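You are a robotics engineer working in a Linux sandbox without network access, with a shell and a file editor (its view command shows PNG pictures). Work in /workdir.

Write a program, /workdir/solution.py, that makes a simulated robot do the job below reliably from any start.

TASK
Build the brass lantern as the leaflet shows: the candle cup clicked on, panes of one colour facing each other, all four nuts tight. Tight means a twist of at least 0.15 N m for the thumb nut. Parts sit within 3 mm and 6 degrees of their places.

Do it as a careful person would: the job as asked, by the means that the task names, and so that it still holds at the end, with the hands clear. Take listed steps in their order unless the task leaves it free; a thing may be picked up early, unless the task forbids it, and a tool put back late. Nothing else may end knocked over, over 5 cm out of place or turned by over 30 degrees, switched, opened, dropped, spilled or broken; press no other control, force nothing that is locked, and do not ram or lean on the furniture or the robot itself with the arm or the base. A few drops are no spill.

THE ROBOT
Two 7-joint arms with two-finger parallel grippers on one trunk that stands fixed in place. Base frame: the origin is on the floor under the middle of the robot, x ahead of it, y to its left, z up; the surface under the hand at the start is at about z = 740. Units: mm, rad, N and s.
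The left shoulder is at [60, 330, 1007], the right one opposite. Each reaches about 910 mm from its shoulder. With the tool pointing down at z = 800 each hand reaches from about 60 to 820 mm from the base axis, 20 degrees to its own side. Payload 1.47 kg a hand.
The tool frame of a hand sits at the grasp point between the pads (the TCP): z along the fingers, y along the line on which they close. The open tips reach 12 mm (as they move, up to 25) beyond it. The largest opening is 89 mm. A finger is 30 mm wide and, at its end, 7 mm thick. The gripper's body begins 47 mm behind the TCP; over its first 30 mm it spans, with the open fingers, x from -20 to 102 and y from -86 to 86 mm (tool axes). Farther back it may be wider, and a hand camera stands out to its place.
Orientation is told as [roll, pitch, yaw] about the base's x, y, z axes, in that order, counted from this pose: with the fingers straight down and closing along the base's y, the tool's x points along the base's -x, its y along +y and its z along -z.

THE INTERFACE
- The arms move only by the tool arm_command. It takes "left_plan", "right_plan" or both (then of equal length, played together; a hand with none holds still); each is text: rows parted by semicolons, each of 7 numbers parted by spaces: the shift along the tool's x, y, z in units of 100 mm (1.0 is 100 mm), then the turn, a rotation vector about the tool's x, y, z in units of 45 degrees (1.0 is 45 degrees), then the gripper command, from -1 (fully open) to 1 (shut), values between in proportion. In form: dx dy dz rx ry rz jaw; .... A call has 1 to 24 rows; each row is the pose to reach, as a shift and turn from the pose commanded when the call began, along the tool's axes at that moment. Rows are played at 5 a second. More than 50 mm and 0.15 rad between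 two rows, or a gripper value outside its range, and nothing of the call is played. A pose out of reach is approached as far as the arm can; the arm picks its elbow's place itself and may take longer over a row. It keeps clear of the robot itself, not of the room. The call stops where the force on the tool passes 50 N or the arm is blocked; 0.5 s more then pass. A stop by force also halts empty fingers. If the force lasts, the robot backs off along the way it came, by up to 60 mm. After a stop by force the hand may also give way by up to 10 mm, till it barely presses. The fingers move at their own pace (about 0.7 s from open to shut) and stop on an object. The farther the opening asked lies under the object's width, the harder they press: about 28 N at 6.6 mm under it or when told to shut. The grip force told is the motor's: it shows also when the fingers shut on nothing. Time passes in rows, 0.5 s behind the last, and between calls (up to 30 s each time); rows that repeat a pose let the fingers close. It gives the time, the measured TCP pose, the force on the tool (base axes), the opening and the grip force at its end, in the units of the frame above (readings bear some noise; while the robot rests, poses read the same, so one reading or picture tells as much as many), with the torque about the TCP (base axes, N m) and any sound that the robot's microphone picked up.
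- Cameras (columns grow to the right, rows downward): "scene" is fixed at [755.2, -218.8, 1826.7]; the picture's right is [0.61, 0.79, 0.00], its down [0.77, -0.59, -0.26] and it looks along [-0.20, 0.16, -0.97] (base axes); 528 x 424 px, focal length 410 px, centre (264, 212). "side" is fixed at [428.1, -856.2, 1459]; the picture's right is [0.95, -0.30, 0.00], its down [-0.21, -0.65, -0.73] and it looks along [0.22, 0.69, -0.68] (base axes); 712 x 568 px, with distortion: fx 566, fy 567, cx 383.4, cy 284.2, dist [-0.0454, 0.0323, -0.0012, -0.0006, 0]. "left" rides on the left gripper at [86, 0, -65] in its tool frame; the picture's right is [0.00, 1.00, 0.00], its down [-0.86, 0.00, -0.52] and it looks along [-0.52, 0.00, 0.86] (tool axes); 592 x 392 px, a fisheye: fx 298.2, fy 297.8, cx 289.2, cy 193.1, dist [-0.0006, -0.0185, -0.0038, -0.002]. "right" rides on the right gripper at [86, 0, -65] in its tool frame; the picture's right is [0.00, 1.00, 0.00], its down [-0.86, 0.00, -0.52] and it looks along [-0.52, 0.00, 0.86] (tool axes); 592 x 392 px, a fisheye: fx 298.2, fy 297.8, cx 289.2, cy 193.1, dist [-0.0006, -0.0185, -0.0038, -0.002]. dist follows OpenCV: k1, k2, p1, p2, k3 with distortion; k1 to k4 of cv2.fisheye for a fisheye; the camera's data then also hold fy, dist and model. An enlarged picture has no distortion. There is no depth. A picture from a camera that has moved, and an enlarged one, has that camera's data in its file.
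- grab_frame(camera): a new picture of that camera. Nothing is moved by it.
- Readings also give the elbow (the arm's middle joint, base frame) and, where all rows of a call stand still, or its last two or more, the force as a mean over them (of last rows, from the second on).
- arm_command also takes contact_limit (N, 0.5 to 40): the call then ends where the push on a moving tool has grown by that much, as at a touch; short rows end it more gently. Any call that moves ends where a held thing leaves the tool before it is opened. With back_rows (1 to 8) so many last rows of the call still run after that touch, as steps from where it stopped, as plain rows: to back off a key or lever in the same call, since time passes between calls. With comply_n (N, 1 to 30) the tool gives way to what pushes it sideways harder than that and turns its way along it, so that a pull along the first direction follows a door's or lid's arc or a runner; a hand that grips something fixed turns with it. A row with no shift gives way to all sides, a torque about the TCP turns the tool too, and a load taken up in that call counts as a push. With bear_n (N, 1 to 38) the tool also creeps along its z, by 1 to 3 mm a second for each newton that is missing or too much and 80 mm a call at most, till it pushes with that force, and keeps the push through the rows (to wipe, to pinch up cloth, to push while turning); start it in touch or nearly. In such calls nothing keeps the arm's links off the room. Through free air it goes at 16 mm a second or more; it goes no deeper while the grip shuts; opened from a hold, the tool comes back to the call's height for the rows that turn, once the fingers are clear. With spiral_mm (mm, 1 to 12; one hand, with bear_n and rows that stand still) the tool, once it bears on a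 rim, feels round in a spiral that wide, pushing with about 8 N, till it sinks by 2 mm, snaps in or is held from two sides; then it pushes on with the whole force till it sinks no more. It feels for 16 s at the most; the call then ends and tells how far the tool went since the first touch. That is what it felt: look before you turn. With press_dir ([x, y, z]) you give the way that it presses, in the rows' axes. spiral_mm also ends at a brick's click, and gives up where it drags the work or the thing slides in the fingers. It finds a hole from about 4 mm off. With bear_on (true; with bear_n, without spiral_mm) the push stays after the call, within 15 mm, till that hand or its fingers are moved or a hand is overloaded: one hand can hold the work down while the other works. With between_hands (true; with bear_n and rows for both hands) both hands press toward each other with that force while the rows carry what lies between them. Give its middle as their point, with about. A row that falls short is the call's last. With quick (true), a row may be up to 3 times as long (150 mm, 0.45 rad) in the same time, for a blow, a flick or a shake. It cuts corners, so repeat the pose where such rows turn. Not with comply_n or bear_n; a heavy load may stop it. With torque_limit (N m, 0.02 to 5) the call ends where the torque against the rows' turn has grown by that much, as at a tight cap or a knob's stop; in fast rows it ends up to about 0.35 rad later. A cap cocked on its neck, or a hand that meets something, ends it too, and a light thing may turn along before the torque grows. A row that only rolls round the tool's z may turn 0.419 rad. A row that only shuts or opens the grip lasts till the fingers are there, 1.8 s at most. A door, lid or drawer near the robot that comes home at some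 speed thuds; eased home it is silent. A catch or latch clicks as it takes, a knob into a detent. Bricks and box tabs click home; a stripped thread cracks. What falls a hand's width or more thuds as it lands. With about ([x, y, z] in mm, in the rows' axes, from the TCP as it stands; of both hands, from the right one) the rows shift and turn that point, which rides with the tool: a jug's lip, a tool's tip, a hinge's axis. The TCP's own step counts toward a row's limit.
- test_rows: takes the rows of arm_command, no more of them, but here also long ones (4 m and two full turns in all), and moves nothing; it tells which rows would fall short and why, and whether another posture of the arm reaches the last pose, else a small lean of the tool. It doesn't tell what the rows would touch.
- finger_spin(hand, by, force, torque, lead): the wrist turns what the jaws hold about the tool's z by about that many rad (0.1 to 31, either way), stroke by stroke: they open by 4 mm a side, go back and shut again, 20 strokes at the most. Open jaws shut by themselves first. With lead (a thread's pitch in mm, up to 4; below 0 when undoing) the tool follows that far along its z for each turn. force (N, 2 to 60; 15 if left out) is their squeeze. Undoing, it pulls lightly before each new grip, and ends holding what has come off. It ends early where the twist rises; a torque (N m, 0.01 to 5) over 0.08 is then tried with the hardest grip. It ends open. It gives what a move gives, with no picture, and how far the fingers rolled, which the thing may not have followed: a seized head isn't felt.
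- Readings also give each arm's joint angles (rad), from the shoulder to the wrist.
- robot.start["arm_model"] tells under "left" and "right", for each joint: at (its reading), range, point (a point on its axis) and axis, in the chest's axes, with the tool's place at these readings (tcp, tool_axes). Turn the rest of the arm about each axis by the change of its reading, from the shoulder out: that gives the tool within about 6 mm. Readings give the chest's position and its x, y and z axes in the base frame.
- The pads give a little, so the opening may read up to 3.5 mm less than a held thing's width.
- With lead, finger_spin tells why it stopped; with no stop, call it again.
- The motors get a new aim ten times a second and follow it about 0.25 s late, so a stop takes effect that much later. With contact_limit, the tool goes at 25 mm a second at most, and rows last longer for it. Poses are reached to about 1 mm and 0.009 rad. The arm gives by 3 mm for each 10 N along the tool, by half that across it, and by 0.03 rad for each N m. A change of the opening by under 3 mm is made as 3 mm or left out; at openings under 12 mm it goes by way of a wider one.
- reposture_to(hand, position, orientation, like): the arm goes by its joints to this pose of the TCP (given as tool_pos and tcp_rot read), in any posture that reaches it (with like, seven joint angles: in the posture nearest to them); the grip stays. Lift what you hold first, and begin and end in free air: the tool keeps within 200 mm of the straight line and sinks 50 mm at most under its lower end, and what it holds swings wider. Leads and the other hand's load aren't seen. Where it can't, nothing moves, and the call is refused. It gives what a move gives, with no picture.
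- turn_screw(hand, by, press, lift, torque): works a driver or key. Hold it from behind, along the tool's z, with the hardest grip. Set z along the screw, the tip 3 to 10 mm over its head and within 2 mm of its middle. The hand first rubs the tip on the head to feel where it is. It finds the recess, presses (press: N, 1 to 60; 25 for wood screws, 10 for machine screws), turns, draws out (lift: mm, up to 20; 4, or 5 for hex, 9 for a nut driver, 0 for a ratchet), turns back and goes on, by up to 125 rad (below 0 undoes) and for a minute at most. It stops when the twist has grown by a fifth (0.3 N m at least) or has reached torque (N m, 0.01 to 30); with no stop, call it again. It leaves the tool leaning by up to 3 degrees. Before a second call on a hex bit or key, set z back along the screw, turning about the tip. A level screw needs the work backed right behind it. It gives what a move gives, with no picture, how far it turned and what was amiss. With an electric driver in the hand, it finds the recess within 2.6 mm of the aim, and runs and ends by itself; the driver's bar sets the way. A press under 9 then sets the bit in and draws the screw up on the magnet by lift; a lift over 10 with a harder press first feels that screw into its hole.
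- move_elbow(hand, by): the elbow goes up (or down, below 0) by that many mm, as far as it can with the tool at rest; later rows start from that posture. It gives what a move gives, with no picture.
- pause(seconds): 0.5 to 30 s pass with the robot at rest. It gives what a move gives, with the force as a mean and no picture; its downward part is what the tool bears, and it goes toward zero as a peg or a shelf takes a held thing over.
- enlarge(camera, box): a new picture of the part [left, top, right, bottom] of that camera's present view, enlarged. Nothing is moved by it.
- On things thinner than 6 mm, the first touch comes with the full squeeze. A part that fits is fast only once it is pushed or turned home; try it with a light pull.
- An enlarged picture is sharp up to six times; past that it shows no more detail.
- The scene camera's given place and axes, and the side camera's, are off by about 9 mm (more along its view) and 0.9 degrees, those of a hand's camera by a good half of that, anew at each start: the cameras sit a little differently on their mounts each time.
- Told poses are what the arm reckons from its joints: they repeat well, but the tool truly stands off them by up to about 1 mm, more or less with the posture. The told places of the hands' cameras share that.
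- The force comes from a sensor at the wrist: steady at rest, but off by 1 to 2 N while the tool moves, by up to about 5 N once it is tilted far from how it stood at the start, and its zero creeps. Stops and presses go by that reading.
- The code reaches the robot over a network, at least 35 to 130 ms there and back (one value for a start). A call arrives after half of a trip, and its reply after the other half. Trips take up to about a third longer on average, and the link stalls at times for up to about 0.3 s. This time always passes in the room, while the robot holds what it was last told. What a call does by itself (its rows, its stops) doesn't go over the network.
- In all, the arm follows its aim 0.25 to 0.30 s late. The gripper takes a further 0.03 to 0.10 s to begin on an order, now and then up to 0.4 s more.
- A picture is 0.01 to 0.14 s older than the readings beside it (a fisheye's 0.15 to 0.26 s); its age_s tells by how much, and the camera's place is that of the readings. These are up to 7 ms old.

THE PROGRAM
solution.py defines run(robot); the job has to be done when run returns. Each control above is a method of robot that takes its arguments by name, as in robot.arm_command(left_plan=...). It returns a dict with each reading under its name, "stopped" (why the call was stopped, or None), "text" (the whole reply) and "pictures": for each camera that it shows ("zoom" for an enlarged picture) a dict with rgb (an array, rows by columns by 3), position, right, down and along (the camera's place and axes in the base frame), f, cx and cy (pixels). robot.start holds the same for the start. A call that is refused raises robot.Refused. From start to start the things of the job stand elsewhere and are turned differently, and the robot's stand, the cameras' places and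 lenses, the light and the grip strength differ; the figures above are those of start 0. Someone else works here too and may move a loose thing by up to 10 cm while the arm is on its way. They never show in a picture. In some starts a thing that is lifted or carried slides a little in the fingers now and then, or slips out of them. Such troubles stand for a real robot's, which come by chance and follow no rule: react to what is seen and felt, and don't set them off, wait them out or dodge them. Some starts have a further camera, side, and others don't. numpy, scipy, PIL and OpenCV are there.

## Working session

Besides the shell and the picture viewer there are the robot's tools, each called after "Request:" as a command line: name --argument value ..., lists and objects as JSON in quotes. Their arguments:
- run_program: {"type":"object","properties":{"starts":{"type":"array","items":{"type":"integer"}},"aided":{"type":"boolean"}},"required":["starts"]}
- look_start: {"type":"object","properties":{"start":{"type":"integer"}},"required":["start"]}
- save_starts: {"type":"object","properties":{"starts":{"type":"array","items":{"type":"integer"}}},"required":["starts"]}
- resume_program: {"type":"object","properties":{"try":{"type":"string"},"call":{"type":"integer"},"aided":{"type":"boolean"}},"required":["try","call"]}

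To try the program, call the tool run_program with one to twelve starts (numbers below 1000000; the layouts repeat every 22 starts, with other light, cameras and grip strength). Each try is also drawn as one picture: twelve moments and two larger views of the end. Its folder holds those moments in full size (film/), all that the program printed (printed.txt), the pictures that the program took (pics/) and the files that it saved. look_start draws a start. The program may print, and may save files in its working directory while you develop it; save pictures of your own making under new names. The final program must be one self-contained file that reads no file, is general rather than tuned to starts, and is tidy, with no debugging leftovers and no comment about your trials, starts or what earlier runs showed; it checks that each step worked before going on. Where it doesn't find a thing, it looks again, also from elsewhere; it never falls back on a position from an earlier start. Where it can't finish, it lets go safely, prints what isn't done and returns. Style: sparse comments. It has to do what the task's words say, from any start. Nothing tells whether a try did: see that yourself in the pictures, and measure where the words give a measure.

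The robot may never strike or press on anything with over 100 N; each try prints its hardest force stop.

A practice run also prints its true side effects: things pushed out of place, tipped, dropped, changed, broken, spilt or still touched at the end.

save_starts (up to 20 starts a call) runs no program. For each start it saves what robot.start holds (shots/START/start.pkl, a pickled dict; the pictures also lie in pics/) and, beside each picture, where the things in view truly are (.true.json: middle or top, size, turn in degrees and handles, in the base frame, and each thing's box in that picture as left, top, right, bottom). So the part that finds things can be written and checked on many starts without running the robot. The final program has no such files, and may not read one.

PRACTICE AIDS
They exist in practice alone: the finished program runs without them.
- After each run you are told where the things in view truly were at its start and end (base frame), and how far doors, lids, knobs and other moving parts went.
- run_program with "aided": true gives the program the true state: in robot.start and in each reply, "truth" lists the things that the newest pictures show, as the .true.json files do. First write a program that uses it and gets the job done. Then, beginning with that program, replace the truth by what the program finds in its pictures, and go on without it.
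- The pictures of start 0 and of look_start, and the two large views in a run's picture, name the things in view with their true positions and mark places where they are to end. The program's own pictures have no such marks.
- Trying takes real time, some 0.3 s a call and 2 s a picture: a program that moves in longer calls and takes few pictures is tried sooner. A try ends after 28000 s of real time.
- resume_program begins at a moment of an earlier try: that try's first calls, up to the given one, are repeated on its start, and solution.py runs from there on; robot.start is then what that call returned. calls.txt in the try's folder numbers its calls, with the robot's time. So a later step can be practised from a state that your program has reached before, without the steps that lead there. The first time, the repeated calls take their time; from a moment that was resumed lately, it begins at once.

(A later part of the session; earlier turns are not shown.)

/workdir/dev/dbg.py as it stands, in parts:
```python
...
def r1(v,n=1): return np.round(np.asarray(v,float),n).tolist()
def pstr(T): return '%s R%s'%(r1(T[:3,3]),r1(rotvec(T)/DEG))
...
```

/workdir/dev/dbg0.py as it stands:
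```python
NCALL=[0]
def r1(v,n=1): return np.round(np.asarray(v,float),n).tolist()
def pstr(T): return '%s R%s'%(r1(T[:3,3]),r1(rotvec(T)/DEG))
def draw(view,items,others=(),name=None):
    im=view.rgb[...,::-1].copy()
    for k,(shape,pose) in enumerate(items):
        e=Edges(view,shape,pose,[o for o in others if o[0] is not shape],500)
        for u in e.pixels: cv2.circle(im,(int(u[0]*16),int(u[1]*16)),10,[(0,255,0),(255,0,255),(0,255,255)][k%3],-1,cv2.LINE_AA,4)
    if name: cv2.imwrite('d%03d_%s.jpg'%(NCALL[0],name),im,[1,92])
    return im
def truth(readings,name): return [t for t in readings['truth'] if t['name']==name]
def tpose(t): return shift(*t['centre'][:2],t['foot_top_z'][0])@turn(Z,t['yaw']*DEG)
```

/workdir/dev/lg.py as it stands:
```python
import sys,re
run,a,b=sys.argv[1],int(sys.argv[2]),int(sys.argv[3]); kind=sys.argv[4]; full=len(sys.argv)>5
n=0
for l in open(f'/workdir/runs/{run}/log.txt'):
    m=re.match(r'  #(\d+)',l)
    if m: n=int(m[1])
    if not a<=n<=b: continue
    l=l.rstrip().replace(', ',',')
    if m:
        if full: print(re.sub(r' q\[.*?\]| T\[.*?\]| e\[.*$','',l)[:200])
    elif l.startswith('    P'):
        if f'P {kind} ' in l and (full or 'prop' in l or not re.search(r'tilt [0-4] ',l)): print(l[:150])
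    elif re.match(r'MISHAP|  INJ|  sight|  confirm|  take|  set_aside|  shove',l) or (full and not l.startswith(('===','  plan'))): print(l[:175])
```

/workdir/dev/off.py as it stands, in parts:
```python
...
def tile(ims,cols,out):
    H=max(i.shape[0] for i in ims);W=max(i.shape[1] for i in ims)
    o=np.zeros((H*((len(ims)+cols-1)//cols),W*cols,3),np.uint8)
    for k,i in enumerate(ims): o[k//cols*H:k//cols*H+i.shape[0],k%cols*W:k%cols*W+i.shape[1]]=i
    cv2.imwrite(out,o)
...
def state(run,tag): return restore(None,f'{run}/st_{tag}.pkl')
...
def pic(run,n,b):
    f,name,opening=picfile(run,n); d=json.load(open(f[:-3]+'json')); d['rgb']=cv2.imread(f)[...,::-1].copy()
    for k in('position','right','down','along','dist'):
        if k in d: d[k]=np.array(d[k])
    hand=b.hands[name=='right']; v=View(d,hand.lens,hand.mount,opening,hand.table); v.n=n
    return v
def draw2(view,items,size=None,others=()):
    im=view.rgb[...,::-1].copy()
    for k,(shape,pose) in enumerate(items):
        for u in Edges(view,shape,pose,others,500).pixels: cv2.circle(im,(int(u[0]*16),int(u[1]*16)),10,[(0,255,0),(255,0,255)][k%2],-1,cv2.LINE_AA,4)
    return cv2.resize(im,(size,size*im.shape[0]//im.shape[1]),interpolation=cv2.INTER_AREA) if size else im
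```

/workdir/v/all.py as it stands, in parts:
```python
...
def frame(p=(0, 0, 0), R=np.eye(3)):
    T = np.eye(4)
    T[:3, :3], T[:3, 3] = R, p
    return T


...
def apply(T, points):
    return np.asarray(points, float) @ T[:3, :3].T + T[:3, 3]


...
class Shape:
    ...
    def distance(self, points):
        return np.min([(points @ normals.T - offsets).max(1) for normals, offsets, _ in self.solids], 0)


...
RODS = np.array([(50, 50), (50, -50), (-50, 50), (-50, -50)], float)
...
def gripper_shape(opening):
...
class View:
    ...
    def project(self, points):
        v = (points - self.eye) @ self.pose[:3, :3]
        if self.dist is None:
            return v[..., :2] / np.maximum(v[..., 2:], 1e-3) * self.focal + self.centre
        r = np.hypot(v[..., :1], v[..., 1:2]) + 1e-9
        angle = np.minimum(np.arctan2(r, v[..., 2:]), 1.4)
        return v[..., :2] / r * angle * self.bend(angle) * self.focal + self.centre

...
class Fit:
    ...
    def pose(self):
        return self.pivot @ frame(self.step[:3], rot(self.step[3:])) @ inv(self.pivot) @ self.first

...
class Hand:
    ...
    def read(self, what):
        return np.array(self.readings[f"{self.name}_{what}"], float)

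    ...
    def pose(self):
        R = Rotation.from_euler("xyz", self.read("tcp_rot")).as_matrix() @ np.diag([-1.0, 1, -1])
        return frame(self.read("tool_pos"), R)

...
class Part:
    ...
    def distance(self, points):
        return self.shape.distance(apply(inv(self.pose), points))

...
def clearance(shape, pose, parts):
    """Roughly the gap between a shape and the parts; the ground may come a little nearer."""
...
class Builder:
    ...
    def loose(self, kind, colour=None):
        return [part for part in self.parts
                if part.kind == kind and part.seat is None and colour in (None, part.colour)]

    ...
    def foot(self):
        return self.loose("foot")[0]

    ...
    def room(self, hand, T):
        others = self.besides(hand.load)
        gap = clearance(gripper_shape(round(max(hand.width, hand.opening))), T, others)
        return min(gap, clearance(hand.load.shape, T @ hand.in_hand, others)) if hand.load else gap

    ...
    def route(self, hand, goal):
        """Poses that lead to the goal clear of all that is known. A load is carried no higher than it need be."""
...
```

```bash
cd /workdir; python3 dev/lg.py 023_start66 349 378 panel f | cut -c1-200; echo ......;  python3 dev/lg.py 023_start66 476 503 panel f | cut -c1-260; grep -n '#499\|#498\|#497' runs/023_start66/log.txt | cut -c1-700
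```

```text
  #351 765s/869 r arm_c n20  -> [349.8,-439.6,1020.1] F[-0.2,-0.1,-0.7] op18.7/0.0 
  #352 767s/870 l repos n1 {'position': [602.6909561579611,468.64621718253284,1051.8],'like': [-0.25,0.3,0,2.2,0,1.4,0],'orientation': [0,0,-2.891592653589793]} -> [602.7,469.2,1051.4] F[0.4,0.1,0.4] 
  #353 772s/874 l arm_c n22  -> [669.9,11.5,803.3] F[-0.1,-0.3,-0.4] op0.0/22.7 
  #354 773s/876 l arm_c n8 {'contact_limit': 3} -> [672.1,11.6,791.9] F[0.5,-0.1,0.6] op0.0/23.2 ['stopped in row 1']
  feel -> 28.555856626945562 1.7s
  #355 776s/877 l arm_c n8  -> [671.2,12.4,931.2] F[0.5,-0.1,-0.1] op0.0/22.9 
  !! shove the panel had to be pushed free
  !! shove the panel had to be pushed free
SHOVE fail 355 panel [626.2,46.4,747.1] truth d[-0.8,-0.6,0.1] yaw -36.0 tilt 96 z[740.0,754.0]
MISHAP 355 try 1 the panel had to be pushed free
  #356 777s/878 l arm_c n1  -> [671.2,12.4,931.1] F[0.5,-0.2,-0.1] op52.6/0.0 
  #357 781s/881 l arm_c n20  -> [634.2,14.7,930.2] F[0.1,-0.1,0.1] op88.9/0.1 
  #358 786s/883 l arm_c n19  -> [603.8,16.4,929.5] F[0.8,0.1,0.6] op88.9/0.1 
  #360 790s/887 l arm_c n19  -> [630.8,38.7,953.7] F[-0.4,0.4,0.2] op88.9/0.0 
  #362 795s/890 l arm_c n21  -> [635.3,48.0,934.2] F[0.1,-0.2,0.6] op88.9/0.0 
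  #364 800s/894 l arm_c n19  -> [636.7,82.0,910.8] F[0.8,-0.3,0.1] op88.9/0.1 
  lantern [568.7,-43.2,740.7] R[-0.1,0.1,49.5] score 0.51 step [1.3,-0.1,0.4] [-0.1,0.1,0.01] truth d[-1.2,-1.0,0.3] yaw 139.0 tilt 0 z[740.0,892.0]
  #366 817s/916 l arm_c n20  -> [630.2,50.3,923.2] F[0.3,-0.3,-0.2] op88.9/0.1 
  #367 821s/919 l arm_c n20  -> [624.1,21.9,932.9] F[0.2,0.4,0.0] op88.9/0.0 
  #369 826s/922 l arm_c n21  -> [620.8,49.3,934.7] F[-0.1,0.4,0.1] op88.9/0.0 
  #371 831s/926 l arm_c n21  -> [644.7,62.8,913.0] F[0.5,-0.3,0.2] op88.9/0.0 
  inspect [626.0,47.0,747.0] [('panel','',0.91,0.82,'t84'),('panel','p',0.84,0.78,'t96'),('panel','p',0.84,0.78,'t84'),('panel','p',0.84,0.78,'t84'),('panel','p',0.84,0.78,'t8
  register post 33.5s
    P panel brass  [626.3,46.5,747.2] 0.82 tilt 84 truth d[-0.7,-0.5,0.2] yaw -36.0 tilt 96 z[740.0,754.0]
    missing []
  !! take no grasp suits the panel
HANDOVER pre 372 panel ['right','left'] [626.3,46.5,747.2] truth d[-0.7,-0.5,0.2] yaw -36.0 tilt 96 z[740.0,754.0]
  !! take no grasp suits the panel
  !! hand_over no grasp suits the panel
HANDOVER fail 372 panel ['right','left'] [626.3,46.5,747.2] truth d[-0.7,-0.5,0.2] yaw -36.0 tilt 96 z[740.0,754.0]
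  !! take no grasp suits the panel
  !! set_aside no grasp suits the panel
SHOVE pre 372 panel [626.3,46.5,747.2] truth d[-0.7,-0.5,0.2] yaw -36.0 tilt 96 z[740.0,754.0]
  #373 837s/934 l arm_c n8  -> [673.3,12.6,803.2] F[1.0,0.1,-0.1] op0.0/19.6 
  #374 839s/935 l arm_c n8 {'contact_limit': 3} -> [673.2,12.6,791.9] F[0.3,0.1,0.6] op0.0/19.2 ['stopped in row 1']
  feel -> 28.541766511142598 1.4s
  #375 841s/937 l arm_c n8  -> [672.8,12.6,931.1] F[0.5,0.2,0.1] op0.0/19.4 
  !! shove the panel had to be pushed free
  !! shove the panel had to be pushed free
SHOVE fail 375 panel [626.3,46.5,747.2] truth d[-0.7,-0.5,0.2] yaw -36.0 tilt 96 z[740.0,754.0]
MISHAP 375 try 2 the panel had to be pushed free
  #376 842s/938 l arm_c n1  -> [672.8,12.6,930.9] F[0.5,0.1,0.0] op52.6/0.0 
  #377 847s/940 l arm_c n20  -> [636.3,14.7,930.4] F[0.3,-0.3,-0.1] op88.9/0.0 
  #378 852s/943 l arm_c n20  -> [604.5,16.6,930.6] F[0.4,0.4,0.1] op88.9/0.0 
......
  #477 1188s/1247 l arm_c n8  -> [673.6,12.8,803.2] F[0.3,0.2,0.2] op0.0/22.9 
  #478 1190s/1249 l arm_c n8 {'contact_limit': 3} -> [673.7,12.2,791.9] F[0.6,0.4,0.7] op0.0/23.1 ['stopped in row 2']
  feel -> 28.54090500574467 1.3s
  #479 1192s/1251 l arm_c n8  -> [672.9,12.7,931.3] F[0.5,0.2,0.0] op0.0/22.7 
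  !! shove the panel had to be pushed free
  !! shove the panel had to be pushed free
SHOVE fail 479 panel [626.3,46.5,747.7] truth d[-0.7,-0.5,0.7] yaw -36.0 tilt 96 z[740.0,754.0]
MISHAP 479 try 7 the panel had to be pushed free
  #480 1193s/1251 l arm_c n1  -> [672.9,12.7,931.1] F[0.6,0.2,-0.1] op52.6/0.0 
  #481 1198s/1254 l arm_c n20  -> [636.3,14.6,930.2] F[0.2,0.3,-0.2] op88.9/0.1 
  #482 1202s/1257 l arm_c n20  -> [604.7,16.2,930.0] F[0.4,0.4,0.5] op88.9/0.1 
  #484 1207s/1260 l arm_c n19  -> [630.6,38.6,954.0] F[-0.6,0.6,0.3] op88.9/0.0 
  #486 1212s/1264 l arm_c n21  -> [635.9,47.8,934.5] F[0.1,-0.1,0.2] op88.9/0.0 
  #488 1216s/1267 l arm_c n19  -> [637.1,82.3,910.5] F[0.6,0.2,0.0] op88.9/0.1 
  lantern [568.7,-43.1,740.5] R[-0.1,-0.0,49.5] score 0.52 step [0.2,0.1,0.2] [-0.07,0.01,-0.0] truth d[-0.4,-0.2,0.4] yaw 139.0 tilt 0 z[740.0,892.0]
  #490 1233s/1291 l arm_c n20  -> [630.1,51.0,922.1] F[0.2,0.2,0.4] op88.9/0.0 
  #491 1238s/1293 l arm_c n20  -> [624.0,22.6,932.7] F[0.1,0.3,0.2] op88.9/0.1 
  #493 1243s/1297 l arm_c n21  -> [620.4,49.1,934.5] F[-0.2,0.6,0.3] op88.9/0.0 
  #495 1248s/1301 l arm_c n21  -> [644.0,62.9,912.4] F[0.5,-0.1,-0.2] op88.9/0.0 
  inspect [626.0,47.0,748.0] [('panel','',0.93,0.56,'t84'),('panel','p',0.85,0.52,'t84'),('panel','p',0.85,0.52,'t84'),('panel','p',0.85,0.52,'t84'),('panel','p',0.85,0.52,'t9
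  register post 35.2s
    P panel brass  [626.4,46.6,748.0] 0.56 tilt 84 truth d[-0.6,-0.4,1.0] yaw -36.0 tilt 96 z[740.0,754.0]
    missing []
  !! take no grasp suits the panel
HANDOVER pre 496 panel ['right','left'] [626.4,46.6,748.0] truth d[-0.6,-0.4,1.0] yaw -36.0 tilt 96 z[740.0,754.0]
  !! take no grasp suits the panel
  !! hand_over no grasp suits the panel
HANDOVER fail 496 panel ['right','left'] [626.4,46.6,748.0] truth d[-0.6,-0.4,1.0] yaw -36.0 tilt 96 z[740.0,754.0]
  !! take no grasp suits the panel
  !! set_aside no grasp suits the panel
SHOVE pre 496 panel [626.4,46.6,748.0] truth d[-0.6,-0.4,1.0] yaw -36.0 tilt 96 z[740.0,754.0]
  #497 1256s/1309 l arm_c n21  -> [350.0,440.1,1019.9] F[0.6,0.2,-0.2] op88.9/0.1 
  #498 1260s/1311 r arm_c n14  -> [566.9,-138.2,912.4] F[-0.1,0.3,-0.5] op0.0/23.0 
  #499 1262s/1316 r arm_c n13  -> [683.7,-9.8,898.4] F[0.5,1.5,0.7] op0.0/0.1 ['stopped in row 10 (right hand): the force on the tool passed its limit at 62 N (the readings are from after the stop); t
  !! shove the right hand was stopped: stopped in row 10 (right hand): the force on the tool passed its limit at 62 N (the readings are from after the stop); the commanded pos
  !! shove the right hand was stopped: stopped in row 10 (right hand): the force on the tool passed its limit at 62 N (the readings are from after the stop); the commanded pos
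SHOVE fail 499 panel [626.4,46.6,748.0] truth d[-4.6,36.6,-34.0] yaw 179.0 tilt 0 z[764.0,800.0]
MISHAP 499 try 8 the right hand was stopped: stopped in row 10 (right hand): the force on the tool passed its limit at 62 N (the readings are from after the stop); the command
  #500 1263s/1317 r arm_c n1  -> [686.1,-13.0,899.2] F[1.8,-1.2,1.8] op18.7/0.1 
  #501 1265s/1318 r arm_c n4  -> [684.5,-11.4,931.6] F[0.2,0.3,-0.7] op19.1/0.1 
  !! take no grasp suits the panel
HANDOVER pre 501 panel ['right','left'] [626.4,46.6,748.0] truth d[-4.6,35.6,-34.0] yaw 179.0 tilt 0 z[764.0,800.0]
  !! take no grasp suits the panel
  !! hand_over no grasp suits the panel
HANDOVER fail 501 panel ['right','left'] [626.4,46.6,748.0] truth d[-4.6,35.6,-34.0] yaw 179.0 tilt 0 z[764.0,800.0]
  !! take no grasp suits the panel
  !! set_aside no grasp suits the panel
SHOVE pre 501 panel [626.4,46.6,748.0] truth d[-4.6,35.6,-34.0] yaw 179.0 tilt 0 z[764.0,800.0]
  #502 1268s/1323 r arm_c n8  -> [685.2,-5.1,898.7] F[2.8,-3.4,0.8] op3.2/0.1 ['stopped in row 5 (right hand): the force on the tool passed its limit at 50 N (the readings are from after the stop); th
  !! shove the right hand was stopped: stopped in row 5 (right hand): the force on the tool passed its limit at 50 N (the readings are from after the stop); the commanded pose
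  !! shove the right hand was stopped: stopped in row 5 (right hand): the force on the tool passed its limit at 50 N (the readings are from after the stop); the commanded pose
SHOVE fail 502 panel [626.4,46.6,748.0] truth d[-6.6,36.6,-34.0] yaw -180.0 tilt 0 z[764.0,800.0]
MISHAP 502 try 9 the right hand was stopped: stopped in row 5 (right hand): the force on the tool passed its limit at 50 N (the readings are from after the stop); the commande
  #503 1270s/1325 r arm_c n1  -> [688.0,-8.6,898.7] F[3.0,-2.8,-0.6] op18.4/0.1 
1232:  #497 1256s/1309 l arm_c n21  -> [350.0, 440.1, 1019.9] F[0.6, 0.2, -0.2] T[-0.02, 0.08, 0.0] op88.9/0.1 q[-0.2, -0.6, -0.1, 2.4, -0.1, 1.3, 0.2]  e[0.0, 0.1, -0.1][0.16, -0.05, 0.03]
1233:  #498 1260s/1311 r arm_c n14  -> [566.9, -138.2, 912.4] F[-0.1, 0.3, -0.5] T[-0.05, -0.03, -0.01] op0.0/23.0 q[0.2, 0.3, 0.2, 1.8, -0.1, 1.0, -0.1]  e[1.2, 0.1, 0.3][-0.2, -0.09, 0.25]
1234:  #499 1262s/1316 r arm_c n13  -> [683.7, -9.8, 898.4] F[0.5, 1.5, 0.7] T[-0.08, 0.1, 0.02] op0.0/0.1 q[0.4, 0.9, 0.2, 0.9, -0.2, 1.3, -0.4] ['stopped in row 10 (right hand): the force on the tool passed its limit at 62 N (the readings are from after the stop); the commanded pose is now the measured one'] e[10.1, -22.6, 95.0][0.61, -2.16, -1.68]
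```

View /workdir/runs/023_start66/film.png

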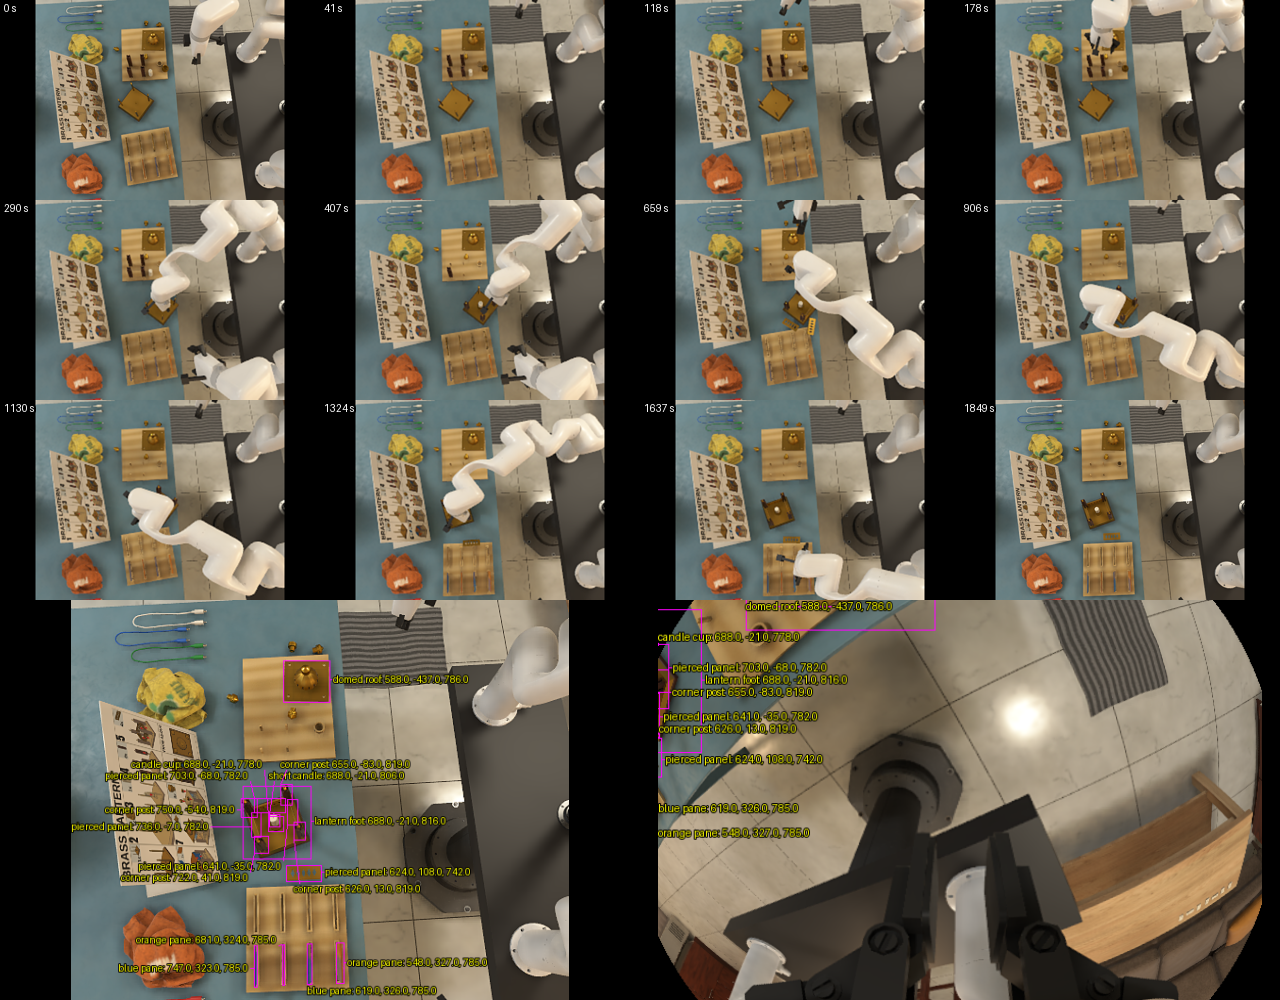

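```bash
cd /workdir; ls runs/023_start66/ | grep st_ | tr '\n' ' '; python3 dev/lg.py 023_start66 503 530 panel f | grep -v '!!\|HANDOVER' | cut -c1-170; cat > dev/t46.py <<'E'
exec(open('/workdir/dev/off.py').read())
b=state('023_start66','m499'); h=b.hands[1]
part=[p for p in b.loose('panel')][0]
print(pstr(part.pose), pstr(b.foot.pose))
for h in b.hands:
  print(h.name,pstr(h.pose),h.opening)
T=b.hands[1].pose
print('axes',T[:3,:3].T.round(2))
for z in range(900,760,-10):
    G=frame((673.6,12.8,z),T[:3,:3]); s=gripper_shape(0)
    print(z,[(p.kind,round(clearance(s,G,[p]),1)) for p in b.parts if clearance(s,G,[p])<min(20,clearance(s,G,[])-0.1)], r1(apply(G,[(97,0,-64),(108,0,-88)]),0))
E
python3 dev/t46.py
```

```text
st_<la0.pkl st_fet0.pkl st_fit0.pkl st_fit1.pkl st_fit2.pkl st_fit3.pkl st_fit4.pkl st_fit5.pkl st_fit6.pkl st_fit7.pkl st_fit8.pkl st_fit9.pkl st_m214.pkl st_m265.pkl st_m355.pkl st_m375.pkl st_m395.pkl st_m415.pkl st_m437.pkl st_m459.pkl st_m479.pkl st_m499.pkl st_m502.pkl st_m506.pkl st_m509.pkl st_m514.pkl st_m517.pkl st_m520.pkl st_m526.pkl st_m564.pkl st_m606.pkl st_m640.pkl st_m674.pkl st_m79.pkl st_put9.pkl st_reg225.pkl st_reg275.pkl st_reg29.pkl st_reg365.pkl st_reg385.pkl st_reg405.pkl st_reg425.pkl st_reg447.pkl st_reg469.pkl st_reg489.pkl st_reg536.pkl st_reg573.pkl st_reg615.pkl st_reg649.pkl st_reg682.pkl st_reg92.pkl st_sta9.pkl   #503 1270s/1325 r arm_c n1  -> [688.0,-8.6,898.7] F[3.0,-2.8,-0.6] op18.4/0.1 
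  #504 1271s/1327 r arm_c n4  -> [680.5,-5.8,930.4] F[0.0,-0.1,-1.0] op18.7/0.0 
SHOVE pre 504 panel [626.4,46.6,748.0] truth d[-5.6,36.6,-34.0] yaw 180.0 tilt 0 z[764.0,800.0]
  #505 1279s/1334 r arm_c n23  -> [349.8,-439.6,1022.3] F[0.1,0.0,-0.6] op18.7/0.0 
  #506 1284s/1338 l arm_c n24  -> [656.3,48.6,855.7] F[-0.1,0.2,-0.4] op0.0/0.0 ['stopped in row 21 (left hand): the force on the tool passed its limit at 55 N (the readi
SHOVE fail 506 panel [626.4,46.6,748.0] truth d[-29.6,77.6,-34.0] yaw 94.0 tilt 0 z[764.0,800.0]
MISHAP 506 try 10 the left hand was stopped: stopped in row 21 (left hand): the force on the tool passed its limit at 55 N (the readings are from after the stop); the com
  #507 1285s/1339 l arm_c n1  -> [656.9,49.5,857.0] F[0.3,0.3,0.1] op51.5/0.1 
  #508 1287s/1340 l arm_c n6  -> [656.4,49.1,930.6] F[0.7,0.3,0.2] op51.5/0.0 
SHOVE pre 508 panel [626.4,46.6,748.0] truth d[-29.6,78.6,-34.0] yaw 94.0 tilt 0 z[764.0,800.0]
  #509 1291s/1347 l arm_c n8  -> [677.2,24.4,887.1] F[1.0,0.3,-0.2] op0.0/0.1 ['stopped in row 6 (left hand): the force on the tool passed its limit at 50 N (the readings
SHOVE fail 509 panel [626.4,46.6,748.0] truth d[-29.6,79.6,-34.0] yaw 95.0 tilt 0 z[764.0,800.0]
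MISHAP 509 try 11 the left hand was stopped: stopped in row 6 (left hand): the force on the tool passed its limit at 50 N (the readings are from after the stop); the comm
  #510 1292s/1348 l arm_c n1  -> [677.7,25.8,885.5] F[0.7,0.6,0.1] op52.6/0.0 
  #511 1294s/1349 l arm_c n4  -> [677.6,26.0,928.3] F[0.4,0.4,-0.1] op52.6/0.2 
SHOVE pre 511 panel [626.4,46.6,748.0] truth d[-24.6,78.6,-34.0] yaw 97.0 tilt 0 z[764.0,800.0]
  #512 1303s/1357 l arm_c n23  -> [351.0,440.8,1017.7] F[0.5,0.1,0.0] op52.6/0.0 
  #513 1306s/1360 r arm_c n14  -> [565.3,-137.1,945.5] F[0.2,0.1,-0.4] op0.0/22.6 
  #514 1309s/1363 r arm_c n14  -> [678.6,13.1,845.9] F[-0.6,-1.5,-0.4] op0.0/0.0 ['stopped in row 13 (right hand): the force on the tool passed its limit at 61 N (the rea
SHOVE fail 514 panel [626.4,46.6,748.0] truth d[-24.6,78.6,-34.0] yaw 98.0 tilt 0 z[764.0,800.0]
MISHAP 514 try 12 the right hand was stopped: stopped in row 13 (right hand): the force on the tool passed its limit at 61 N (the readings are from after the stop); the c
  #515 1311s/1365 r arm_c n1  -> [682.6,9.8,847.7] F[7.4,-2.1,1.1] op17.6/0.0 
  #516 1313s/1367 r arm_c n6  -> [668.6,11.1,931.6] F[0.2,0.0,-0.6] op18.7/0.1 
SHOVE pre 516 panel [626.4,46.6,748.0] truth d[-19.6,77.6,-34.0] yaw 101.0 tilt 0 z[764.0,800.0]
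  #517 1317s/1373 r arm_c n8  -> [673.0,11.3,845.4] F[-0.1,-1.2,0.9] op0.0/0.0 ['stopped in row 6 (right hand): the force on the tool passed its limit at 50 N (the readin
SHOVE fail 517 panel [626.4,46.6,748.0] truth d[-19.6,77.6,-34.0] yaw 101.0 tilt 0 z[764.0,800.0]
MISHAP 517 try 13 the right hand was stopped: stopped in row 6 (right hand): the force on the tool passed its limit at 50 N (the readings are from after the stop); the co
  #518 1318s/1374 r arm_c n1  -> [675.5,9.7,847.3] F[3.4,-2.1,1.3] op18.0/0.1 
  #519 1320s/1376 r arm_c n6  -> [663.9,7.2,931.6] F[0.3,0.2,-0.9] op18.7/0.1 
SHOVE pre 519 panel [626.4,46.6,748.0] truth d[-16.6,78.6,-34.0] yaw 104.0 tilt 0 z[764.0,800.0]
  #520 1324s/1381 r arm_c n8  -> [672.4,11.4,845.0] F[-1.5,-1.3,1.5] op0.0/0.2 ['stopped in row 6 (right hand): the force on the tool passed its limit at 50 N (the readin
SHOVE fail 520 panel [626.4,46.6,748.0] truth d[-16.6,78.6,-34.0] yaw 104.0 tilt 0 z[764.0,800.0]
MISHAP 520 try 14 the right hand was stopped: stopped in row 6 (right hand): the force on the tool passed its limit at 50 N (the readings are from after the stop); the co
  #521 1325s/1383 r arm_c n1  -> [672.3,11.4,845.3] F[0.6,0.6,-0.1] op18.7/0.1 
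  #522 1327s/1384 r arm_c n6  -> [659.0,3.8,932.6] F[0.2,0.3,-0.6] op18.7/0.1 
SHOVE pre 522 panel [626.4,46.6,748.0] truth d[-16.6,78.6,-34.0] yaw 104.0 tilt 0 z[764.0,800.0]
  #523 1334s/1390 r arm_c n23  -> [348.0,-438.3,1018.6] F[0.2,0.3,-0.7] op18.7/0.1 
  #524 1339s/1394 l arm_c n24  -> [676.8,16.0,806.0] F[4.7,5.7,2.9] op0.0/22.7 
  #525 1340s/1396 l arm_c n8 {'contact_limit': 3} -> [677.1,15.0,802.9] F[0.7,0.4,-0.6] op0.0/22.7 ['stopped in row 1']
  feel -> 39.66600794540136 1.2s
  #526 1342s/1397 l arm_c n8  -> [672.1,17.9,931.2] F[0.2,0.9,-0.4] op0.0/22.6 
SHOVE fail 526 panel [626.4,46.6,748.0] truth d[-14.6,81.6,-34.0] yaw 107.0 tilt 0 z[764.0,800.0]
MISHAP 526 try 15 the panel had to be pushed free
  #527 1344s/1398 l arm_c n1  -> [672.2,17.9,931.1] F[0.2,0.9,-0.3] op52.6/0.0 
  #528 1348s/1400 l arm_c n20  -> [635.2,17.4,931.4] F[-0.2,0.7,0.1] op88.9/0.0 
  #529 1353s/1403 l arm_c n19  -> [604.4,16.4,930.6] F[0.3,0.8,-0.3] op88.9/0.0 
[615.8, 32.2, 746.1] R[37.7, 100.5, 114.5] [568.7, -43.1, 740.5] R[-0.1, -0.0, 49.5]
left [350.0, 439.9, 1019.3] R[-174.3, -44.5, 0.0] 88.9
right [683.7, -9.8, 898.4] R[160.9, 79.6, 3.4] 0.0
axes [[ 0.61  0.79  0.03]
 [ 0.79 -0.61  0.02]
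 [ 0.04  0.01 -1.  ]]
900 [] [[730.0, 89.0, 967.0], [736.0, 98.0, 991.0]]
890 [] [[730.0, 89.0, 957.0], [736.0, 98.0, 981.0]]
880 [] [[730.0, 89.0, 947.0], [736.0, 98.0, 971.0]]
870 [] [[730.0, 89.0, 937.0], [736.0, 98.0, 961.0]]
860 [] [[730.0, 89.0, 927.0], [736.0, 98.0, 951.0]]
850 [] [[730.0, 89.0, 917.0], [736.0, 98.0, 941.0]]
840 [] [[730.0, 89.0, 907.0], [736.0, 98.0, 931.0]]
830 [] [[730.0, 89.0, 897.0], [736.0, 98.0, 921.0]]
820 [] [[730.0, 89.0, 887.0], [736.0, 98.0, 911.0]]
810 [] [[730.0, 89.0, 877.0], [736.0, 98.0, 901.0]]
800 [] [[730.0, 89.0, 867.0], [736.0, 98.0, 891.0]]
790 [('foot', np.float64(20.0)), ('post', np.float64(17.3)), ('panel', np.float64(18.0))] [[730.0, 89.0, 857.0], [736.0, 98.0, 881.0]]
780 [('foot', np.float64(14.7)), ('panel', np.float64(8.7))] [[730.0, 89.0, 847.0], [736.0, 98.0, 871.0]]
770 [] [[730.0, 89.0, 837.0], [736.0, 98.0, 861.0]]
```

```bash
cd /workdir; cat > dev/t46.py <<'E'
exec(open('/workdir/dev/off.py').read())
b=state('023_start66','m499'); G=frame((673.6,12.8,803.4),b.hands[1].pose[:3,:3])
b=state('023_start66','m479'); h=b.hands[1]; h.width=0
print(pstr(h.aim),h.opening)
for T in b.route(h,G): print(pstr(T),round(b.room(h,T),1),round(clearance(gripper_shape(0),T,b.parts),1), r1(b.foot.pose[:3,3]))
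print(r1(apply(b.foot.pose,np.c_[RODS,[152]*4])))
E
python3 dev/t46.py
```

```text
[350.1, -440.1, 1020.0] R[174.4, -44.5, 0.0] 88.9
[361.2, -424.6, 1020.0] R[-175.4, 40.3, -0.1] 269.4 257.2 [568.7, -43.3, 740.4]
[372.6, -408.6, 1012.6] R[-176.3, 35.9, -0.3] 261.9 249.7 [568.7, -43.3, 740.4]
[384.5, -391.9, 1005.0] R[-177.2, 31.3, -0.4] 254.2 242.1 [568.7, -43.3, 740.4]
[397.2, -374.1, 997.0] R[-177.9, 26.3, -0.5] 246.2 234.1 [568.7, -43.3, 740.4]
[410.9, -355.0, 988.5] R[-178.6, 20.9, -0.6] 237.6 225.5 [568.7, -43.3, 740.4]
[425.6, -334.4, 979.3] R[-179.2, 15.2, -0.8] 228.4 216.3 [568.7, -43.3, 740.4]
[441.3, -312.4, 969.5] R[-179.6, 9.0, -1.0] 218.5 206.5 [568.7, -43.3, 740.4]
[458.0, -289.0, 959.0] R[-179.8, 2.4, -1.2] 208.0 195.9 [568.7, -43.3, 740.4]
[475.5, -264.5, 947.8] R[-179.7, -4.5, -1.4] 196.8 184.7 [568.7, -43.3, 740.4]
[493.5, -239.3, 936.1] R[-179.4, -11.6, -1.6] 185.1 172.9 [568.7, -43.3, 740.4]
[511.8, -213.6, 924.0] R[-178.8, -18.8, -1.8] 173.1 160.8 [568.7, -43.3, 740.4]
[530.2, -188.0, 912.6] R[-178.0, -26.0, -2.0] 41.4 149.4 [568.7, -43.3, 740.4]
[548.2, -162.7, 912.6] R[-176.8, -33.0, -2.2] 23.2 21.4 [568.7, -43.3, 740.4]
[565.7, -138.3, 912.6] R[-175.5, -39.8, -2.4] 22.8 6.3 [568.7, -43.3, 740.4]
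[582.4, -114.9, 875.7] R[174.0, 46.2, 2.5] 21.0 -6.4 [568.7, -43.3, 740.4]
[598.1, -92.9, 873.6] R[172.2, 52.1, 2.7] 24.3 5.3 [568.7, -43.3, 740.4]
[612.8, -72.3, 873.6] R[170.4, 57.6, 2.9] 23.7 15.2 [568.7, -43.3, 740.4]
[626.5, -53.1, 873.6] R[168.5, 62.7, 3.0] 22.5 -5.3 [568.7, -43.3, 740.4]
[639.2, -35.3, 873.6] R[166.6, 67.4, 3.1] 21.5 -6.8 [568.7, -43.3, 740.4]
[651.1, -18.6, 873.6] R[164.7, 71.7, 3.2] 22.2 -2.0 [568.7, -43.3, 740.4]
[662.5, -2.7, 873.6] R[162.8, 75.7, 3.3] 26.9 16.2 [568.7, -43.3, 740.4]
[673.6, 12.8, 853.7] R[160.9, 79.6, 3.4] 29.7 23.9 [568.7, -43.3, 740.4]
[673.6, 12.8, 803.4] R[160.9, 79.6, 3.4] 19.5 21.7 [568.7, -43.3, 740.4]
[[563.0, 27.4, 892.2], [639.1, -37.5, 892.4], [498.1, -48.6, 892.3], [574.2, -113.6, 892.5]]
```

```bash
cd /workdir; cat > dev/t46.py <<'E'
exec(open('/workdir/dev/off.py').read())
b=state('023_start66','m479'); h=b.hands[0]
T=frame((673.7,12.2,791.9),h.pose[:3,:3]); print(T[:3,:3].T.round(2))
s=gripper_shape(0)
for p in b.parts:
    pts=apply(inv(T)@p.pose,p.shape.points); d=s.distance(pts)
    if d.min()<20: print(p.kind,round(d.min(),1),r1(pts[d.argmin()]))
E
python3 dev/t46.py; grep '#478\|#477' runs/023_start66/log.txt | cut -c1-300; python3 dev/lg.py 023_start66 560 710 panel f | grep -v '!!\|HANDOVER\|op88.9\|inspect\|missing\|register\|lantern' | cut -c1-170
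```

```text
[[ 0.58  0.81  0.  ]
 [ 0.81 -0.58  0.  ]
 [ 0.    0.   -1.  ]]
panel 19.5 [17.9, -24.7, 43.9]
  #477 1188s/1247 l arm_c n8  -> [673.6, 12.8, 803.2] F[0.3, 0.2, 0.2] T[-0.02, 0.06, 0.0] op0.0/22.9 q[0.4, 1.0, 0.2, 1.0, -0.2, 1.1, 1.5]  e[0.1, 0.2, -0.2][0.09, -0.07, 0.1]
  #478 1190s/1249 l arm_c n8 {'contact_limit': 3} -> [673.7, 12.2, 791.9] F[0.6, 0.4, 0.7] T[-0.06, 0.11, -0.01] op0.0/23.1 q[0.4, 1.0, 0.2, 1.0, -0.2, 1.1, 1.5] ['stopped in row 2'] e[0.2, -0.4, 28.5][0.0, 0.0, 0.1]
  #560 1452s/1489 l arm_c n20  -> [585.5,286.2,863.2] F[-0.6,0.7,0.9] op0.0/22.6 
  #561 1456s/1491 l arm_c n19  -> [627.7,179.8,820.0] F[0.5,0.5,0.0] op0.0/23.0 
  #562 1459s/1493 l arm_c n8 {'contact_limit': 3} -> [628.1,179.5,779.4] F[0.1,0.4,0.3] op0.0/22.6 
  feel -> -0.410173400169714 1.7s
  #563 1462s/1495 l arm_c n8 {'contact_limit': 3} -> [627.1,133.2,780.6] F[0.4,0.4,0.2] op0.0/22.4 
  #564 1463s/1496 l arm_c n4  -> [626.7,133.4,808.1] F[0.3,0.6,0.2] op0.0/22.0 
SHOVE fail 564 panel [627.0,141.1,751.6] truth d[-0.0,6.1,3.6] yaw -1.0 tilt 113 z[739.0,757.0]
MISHAP 564 try 16 the panel had to be pushed free
  #565 1465s/1496 l arm_c n1  -> [626.7,133.4,807.9] F[0.4,0.5,0.1] op51.8/0.1 
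    P panel brass  [626.9,134.5,748.2] 0.78 tilt 66 truth d[-0.1,-0.5,0.2] yaw -1.0 tilt 113 z[739.0,757.0]
SHOVE pre 601 panel [626.9,134.5,748.2] truth d[-0.1,-0.5,0.2] yaw -1.0 tilt 113 z[739.0,757.0]
  #602 1572s/1585 l arm_c n21  -> [598.6,257.6,862.7] F[-0.2,-0.2,0.4] op0.0/22.8 
  #603 1577s/1588 l arm_c n21  -> [644.4,174.2,816.1] F[0.3,0.2,0.2] op0.0/22.4 
  #604 1579s/1589 l arm_c n8 {'contact_limit': 3} -> [644.3,174.5,775.7] F[0.1,0.2,-0.1] op0.0/22.5 
  feel -> 0.19044663202066728 1.6s
  #605 1584s/1592 l arm_c n13 {'contact_limit': 3} -> [609.6,95.6,776.1] F[0.5,0.2,0.2] op0.0/22.6 
  #606 1586s/1594 l arm_c n9  -> [609.7,95.7,931.0] F[0.3,0.2,0.0] op0.0/22.7 
SHOVE fail 606 panel [626.9,134.5,748.2] truth d[1.9,9.5,2.2] yaw -4.0 tilt 106 z[739.0,753.0]
MISHAP 606 try 17 the panel had to be pushed free
  #607 1587s/1595 l arm_c n1  -> [609.7,95.7,930.9] F[0.1,0.1,0.0] op52.6/0.0 
  #629 1649s/1649 l repos n1 {'position': [602.6909561579611,468.64621718253284,1051.8],'like': [-0.25,0.3,0,2.2,0,1.4,0],'orientation': [0,0,-2.891592653589793]} -> [602
    P panel brass  [625.0,125.3,746.4] 0.86 tilt 106 truth d[-0.0,0.3,0.4] yaw -4.0 tilt 106 z[739.0,753.0]
  #632 1660s/1658 l arm_c n23  -> [576.4,107.6,824.1] F[0.2,-0.4,0.9] op51.8/0.1 
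  sight panel [626.2,142.6,750.9] R[105.6,-2.1,-4.6] scores [0.84] truth d[-0.2,0.3,0.1] yaw -4.0 tilt 106 z[739.0,753.0]
  #634 1661s/1659 l arm_c n2  -> [583.7,110.6,811.7] F[0.1,-0.4,0.7] op51.8/0.1 
  #635 1663s/1661 l arm_c n8 {'contact_limit': 4} -> [596.0,119.6,775.8] F[0.1,-0.5,0.5] op51.8/0.1 
  feel -> 0.22676051755210752 1.6s
  #636 1665s/1662 l arm_c n4 {'contact_limit': 3} -> [596.5,120.2,773.3] F[0.7,-0.5,0.8] op51.8/0.0 ['stopped in row 3']
  feel -> 6.446406223145895 0.7s
  #637 1666s/1662 l arm_c n2  -> [596.0,119.2,775.6] F[0.3,-0.5,0.4] op51.8/0.1 
  #638 1667s/1663 l arm_c n1  -> [596.2,120.0,775.6] F[0.3,-0.2,0.3] op0.0/23.2 
  #639 1668s/1664 l arm_c n1  -> [596.1,119.4,774.6] F[0.3,-0.3,0.4] op51.8/0.0 
  #640 1669s/1665 l arm_c n3  -> [578.4,106.6,825.7] F[0.4,-0.6,0.6] op51.8/0.1 
MISHAP 640 try 18 the fingers missed the panel
    P panel brass  [625.2,125.3,746.4] 0.82 tilt 106 truth d[-0.8,-0.7,0.4] yaw -4.0 tilt 106 z[739.0,753.0]
  #664 1743s/1724 l arm_c n20  -> [557.5,275.4,884.8] F[0.2,0.3,0.2] op51.8/0.0 
  #665 1748s/1727 l arm_c n19  -> [569.2,170.4,849.1] F[0.4,-0.8,0.5] op51.8/0.1 
  #666 1752s/1729 l arm_c n19  -> [576.5,107.3,824.6] F[0.3,-0.4,0.7] op51.8/0.1 
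  sight panel [628.0,142.4,751.3] R[105.7,-3.5,-3.9] scores [0.86] truth d[0.6,-0.9,0.5] yaw -4.0 tilt 106 z[739.0,753.0]
  #668 1753s/1731 l arm_c n2  -> [583.9,110.0,811.8] F[0.4,-0.5,0.7] op51.8/0.2 
  #669 1756s/1732 l arm_c n8 {'contact_limit': 4} -> [597.5,119.1,775.1] F[0.2,-0.3,0.7] op51.8/0.0 
  feel -> -0.21367704192678774 1.4s
  #670 1757s/1733 l arm_c n4 {'contact_limit': 3} -> [597.2,119.7,773.6] F[0.2,0.1,0.9] op51.8/0.0 ['stopped in row 3']
  feel -> 7.137121000003178 0.6s
  #671 1758s/1733 l arm_c n2  -> [596.6,119.5,775.1] F[0.2,-0.7,0.6] op51.8/0.0 
  #672 1759s/1734 l arm_c n1  -> [596.6,119.1,775.6] F[0.3,-0.2,0.4] op0.0/22.8 
  #673 1760s/1735 l arm_c n1  -> [596.7,119.1,775.7] F[0.4,-0.2,0.4] op51.8/0.1 
  #674 1762s/1735 l arm_c n3  -> [577.8,105.9,825.8] F[0.3,-0.5,0.5] op51.8/0.1 
MISHAP 674 try 19 the fingers missed the panel
  #696 1824s/1786 l repos n1 {'position': [602.6909561579611,468.64621718253284,1051.8],'like': [-0.25,0.3,0,2.2,0,1.4,0],'orientation': [0,0,-2.891592653589793]} -> [603
    P panel brass  [625.6,123.5,745.8] 0.78 tilt 104 truth d[-0.4,-0.5,-0.2] yaw -3.0 tilt 104 z[739.0,752.0]
  #699 1835s/1794 l arm_c n22  -> [578.6,106.2,825.0] F[0.1,-0.5,0.9] op51.8/0.0 
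  sight panel [626.6,140.7,750.1] R[104.0,-0.9,-4.1] scores [0.85] truth d[-0.4,-0.8,-0.2] yaw -3.0 tilt 104 z[739.0,752.0]
  #701 1836s/1796 l arm_c n2  -> [585.3,108.8,812.6] F[0.1,-0.2,0.5] op51.8/0.2 
  #702 1839s/1797 l arm_c n8 {'contact_limit': 4} -> [597.5,117.3,776.1] F[0.3,-0.3,1.0] op51.8/0.1 
  feel -> 0.45584021265717084 1.4s
  #703 1840s/1798 l arm_c n4 {'contact_limit': 3} -> [597.9,118.8,772.5] F[0.2,0.2,1.8] op51.8/0.0 ['stopped in row 4']
  feel -> 5.554745140519416 0.7s
  #704 1841s/1798 l arm_c n2  -> [596.9,118.7,774.6] F[0.5,-0.6,0.5] op51.8/0.0 
  #705 1842s/1799 l arm_c n1  -> [596.9,117.8,774.3] F[0.1,-0.6,0.7] op0.0/21.6 
  #706 1844s/1800 l arm_c n1  -> [597.4,118.1,775.4] F[1.2,0.0,2.7] op51.8/0.0 
  #707 1845s/1801 l arm_c n3  -> [580.1,104.8,825.5] F[0.5,0.0,0.4] op51.8/0.0 
STEP 9 put_down ()
STEP 9 stand_clear ()
  #708 1849s/1803 l arm_c n20  -> [349.4,438.1,1021.4] F[0.1,0.3,0.2] op51.8/0.0 
```

```bash
cd /workdir; cat > dev/t46.py <<'E'
exec(open('/workdir/dev/off.py').read())
run='023_start66'; b=state(run,'m479'); h=b.hands[0]
T=frame((673.7,12.2,791.9),h.pose[:3,:3])
ims=[]
for n in (483,485,487,489):
    v=pic(run,n,b); im=draw2(v,[(p.shape,p.pose) for p in b.loose('panel')])
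    for u in v.project(apply(T,[(x,y,24.4) for x in(-15,15) for y in (-7,7)])): cv2.circle(im,tuple(u.astype(int)),2,(0,0,255),-1)
    ims.append(im)
tile(ims,2,'a.png')
E
python3 dev/t46.py
```

```text
(no output)
```

View /workdir/v/a.png

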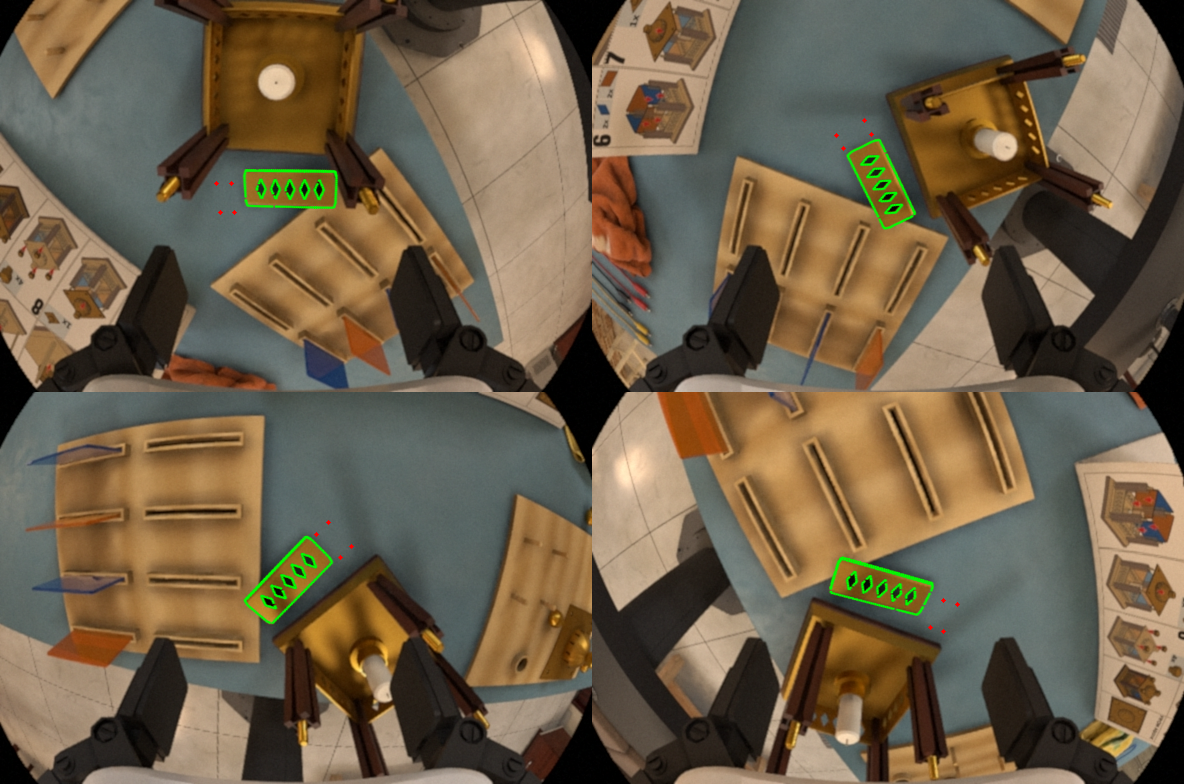

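```bash
cd /workdir; ls runs/004_start1/ runs/004_start1/pics | head -60 | tr '\n' ' '; python3 - <<'E'
import cv2
im=cv2.imread('/workdir/start0/pics/000_side.png'); print(im.shape); cv2.imwrite('/workdir/v/a.png',cv2.resize(im[0:380,120:560],None,fx=2.6,fy=2.6,interpolation=cv2.INTER_CUBIC))
E
```

```text
runs/004_start1/: calls.txt film film.png log.pkl mount.pkl mount2.pkl pics printed.txt solution.py  runs/004_start1/pics: 000_left.json 000_left.png 000_right.json 000_right.png 000_scene.json 000_scene.png 000_side.json 000_side.png 008_right.json 008_right.png 011_right.json 011_right.png 013_right.json 013_right.png 017_right.json 017_right.png 020_right.json 020_right.png 024_right.json 024_right.png 026_right.json 026_right.png 027_zoom.json 027_zoom.png 030_right.json 030_right.png 031_zoom.json 031_zoom.png 032_zoom.json 032_zoom.png 033_zoom.json 033_zoom.png 035_right.json 035_right.png 036_zoom.json 036_zoom.png 037_zoom.json 037_zoom.png 038_zoom.json 038_zoom.png 039_zoom.json 039_zoom.png 042_right.json 042_right.png 043_zoom.json 043_zoom.png 045_right.json 045_right.png (568, 712, 3)
```

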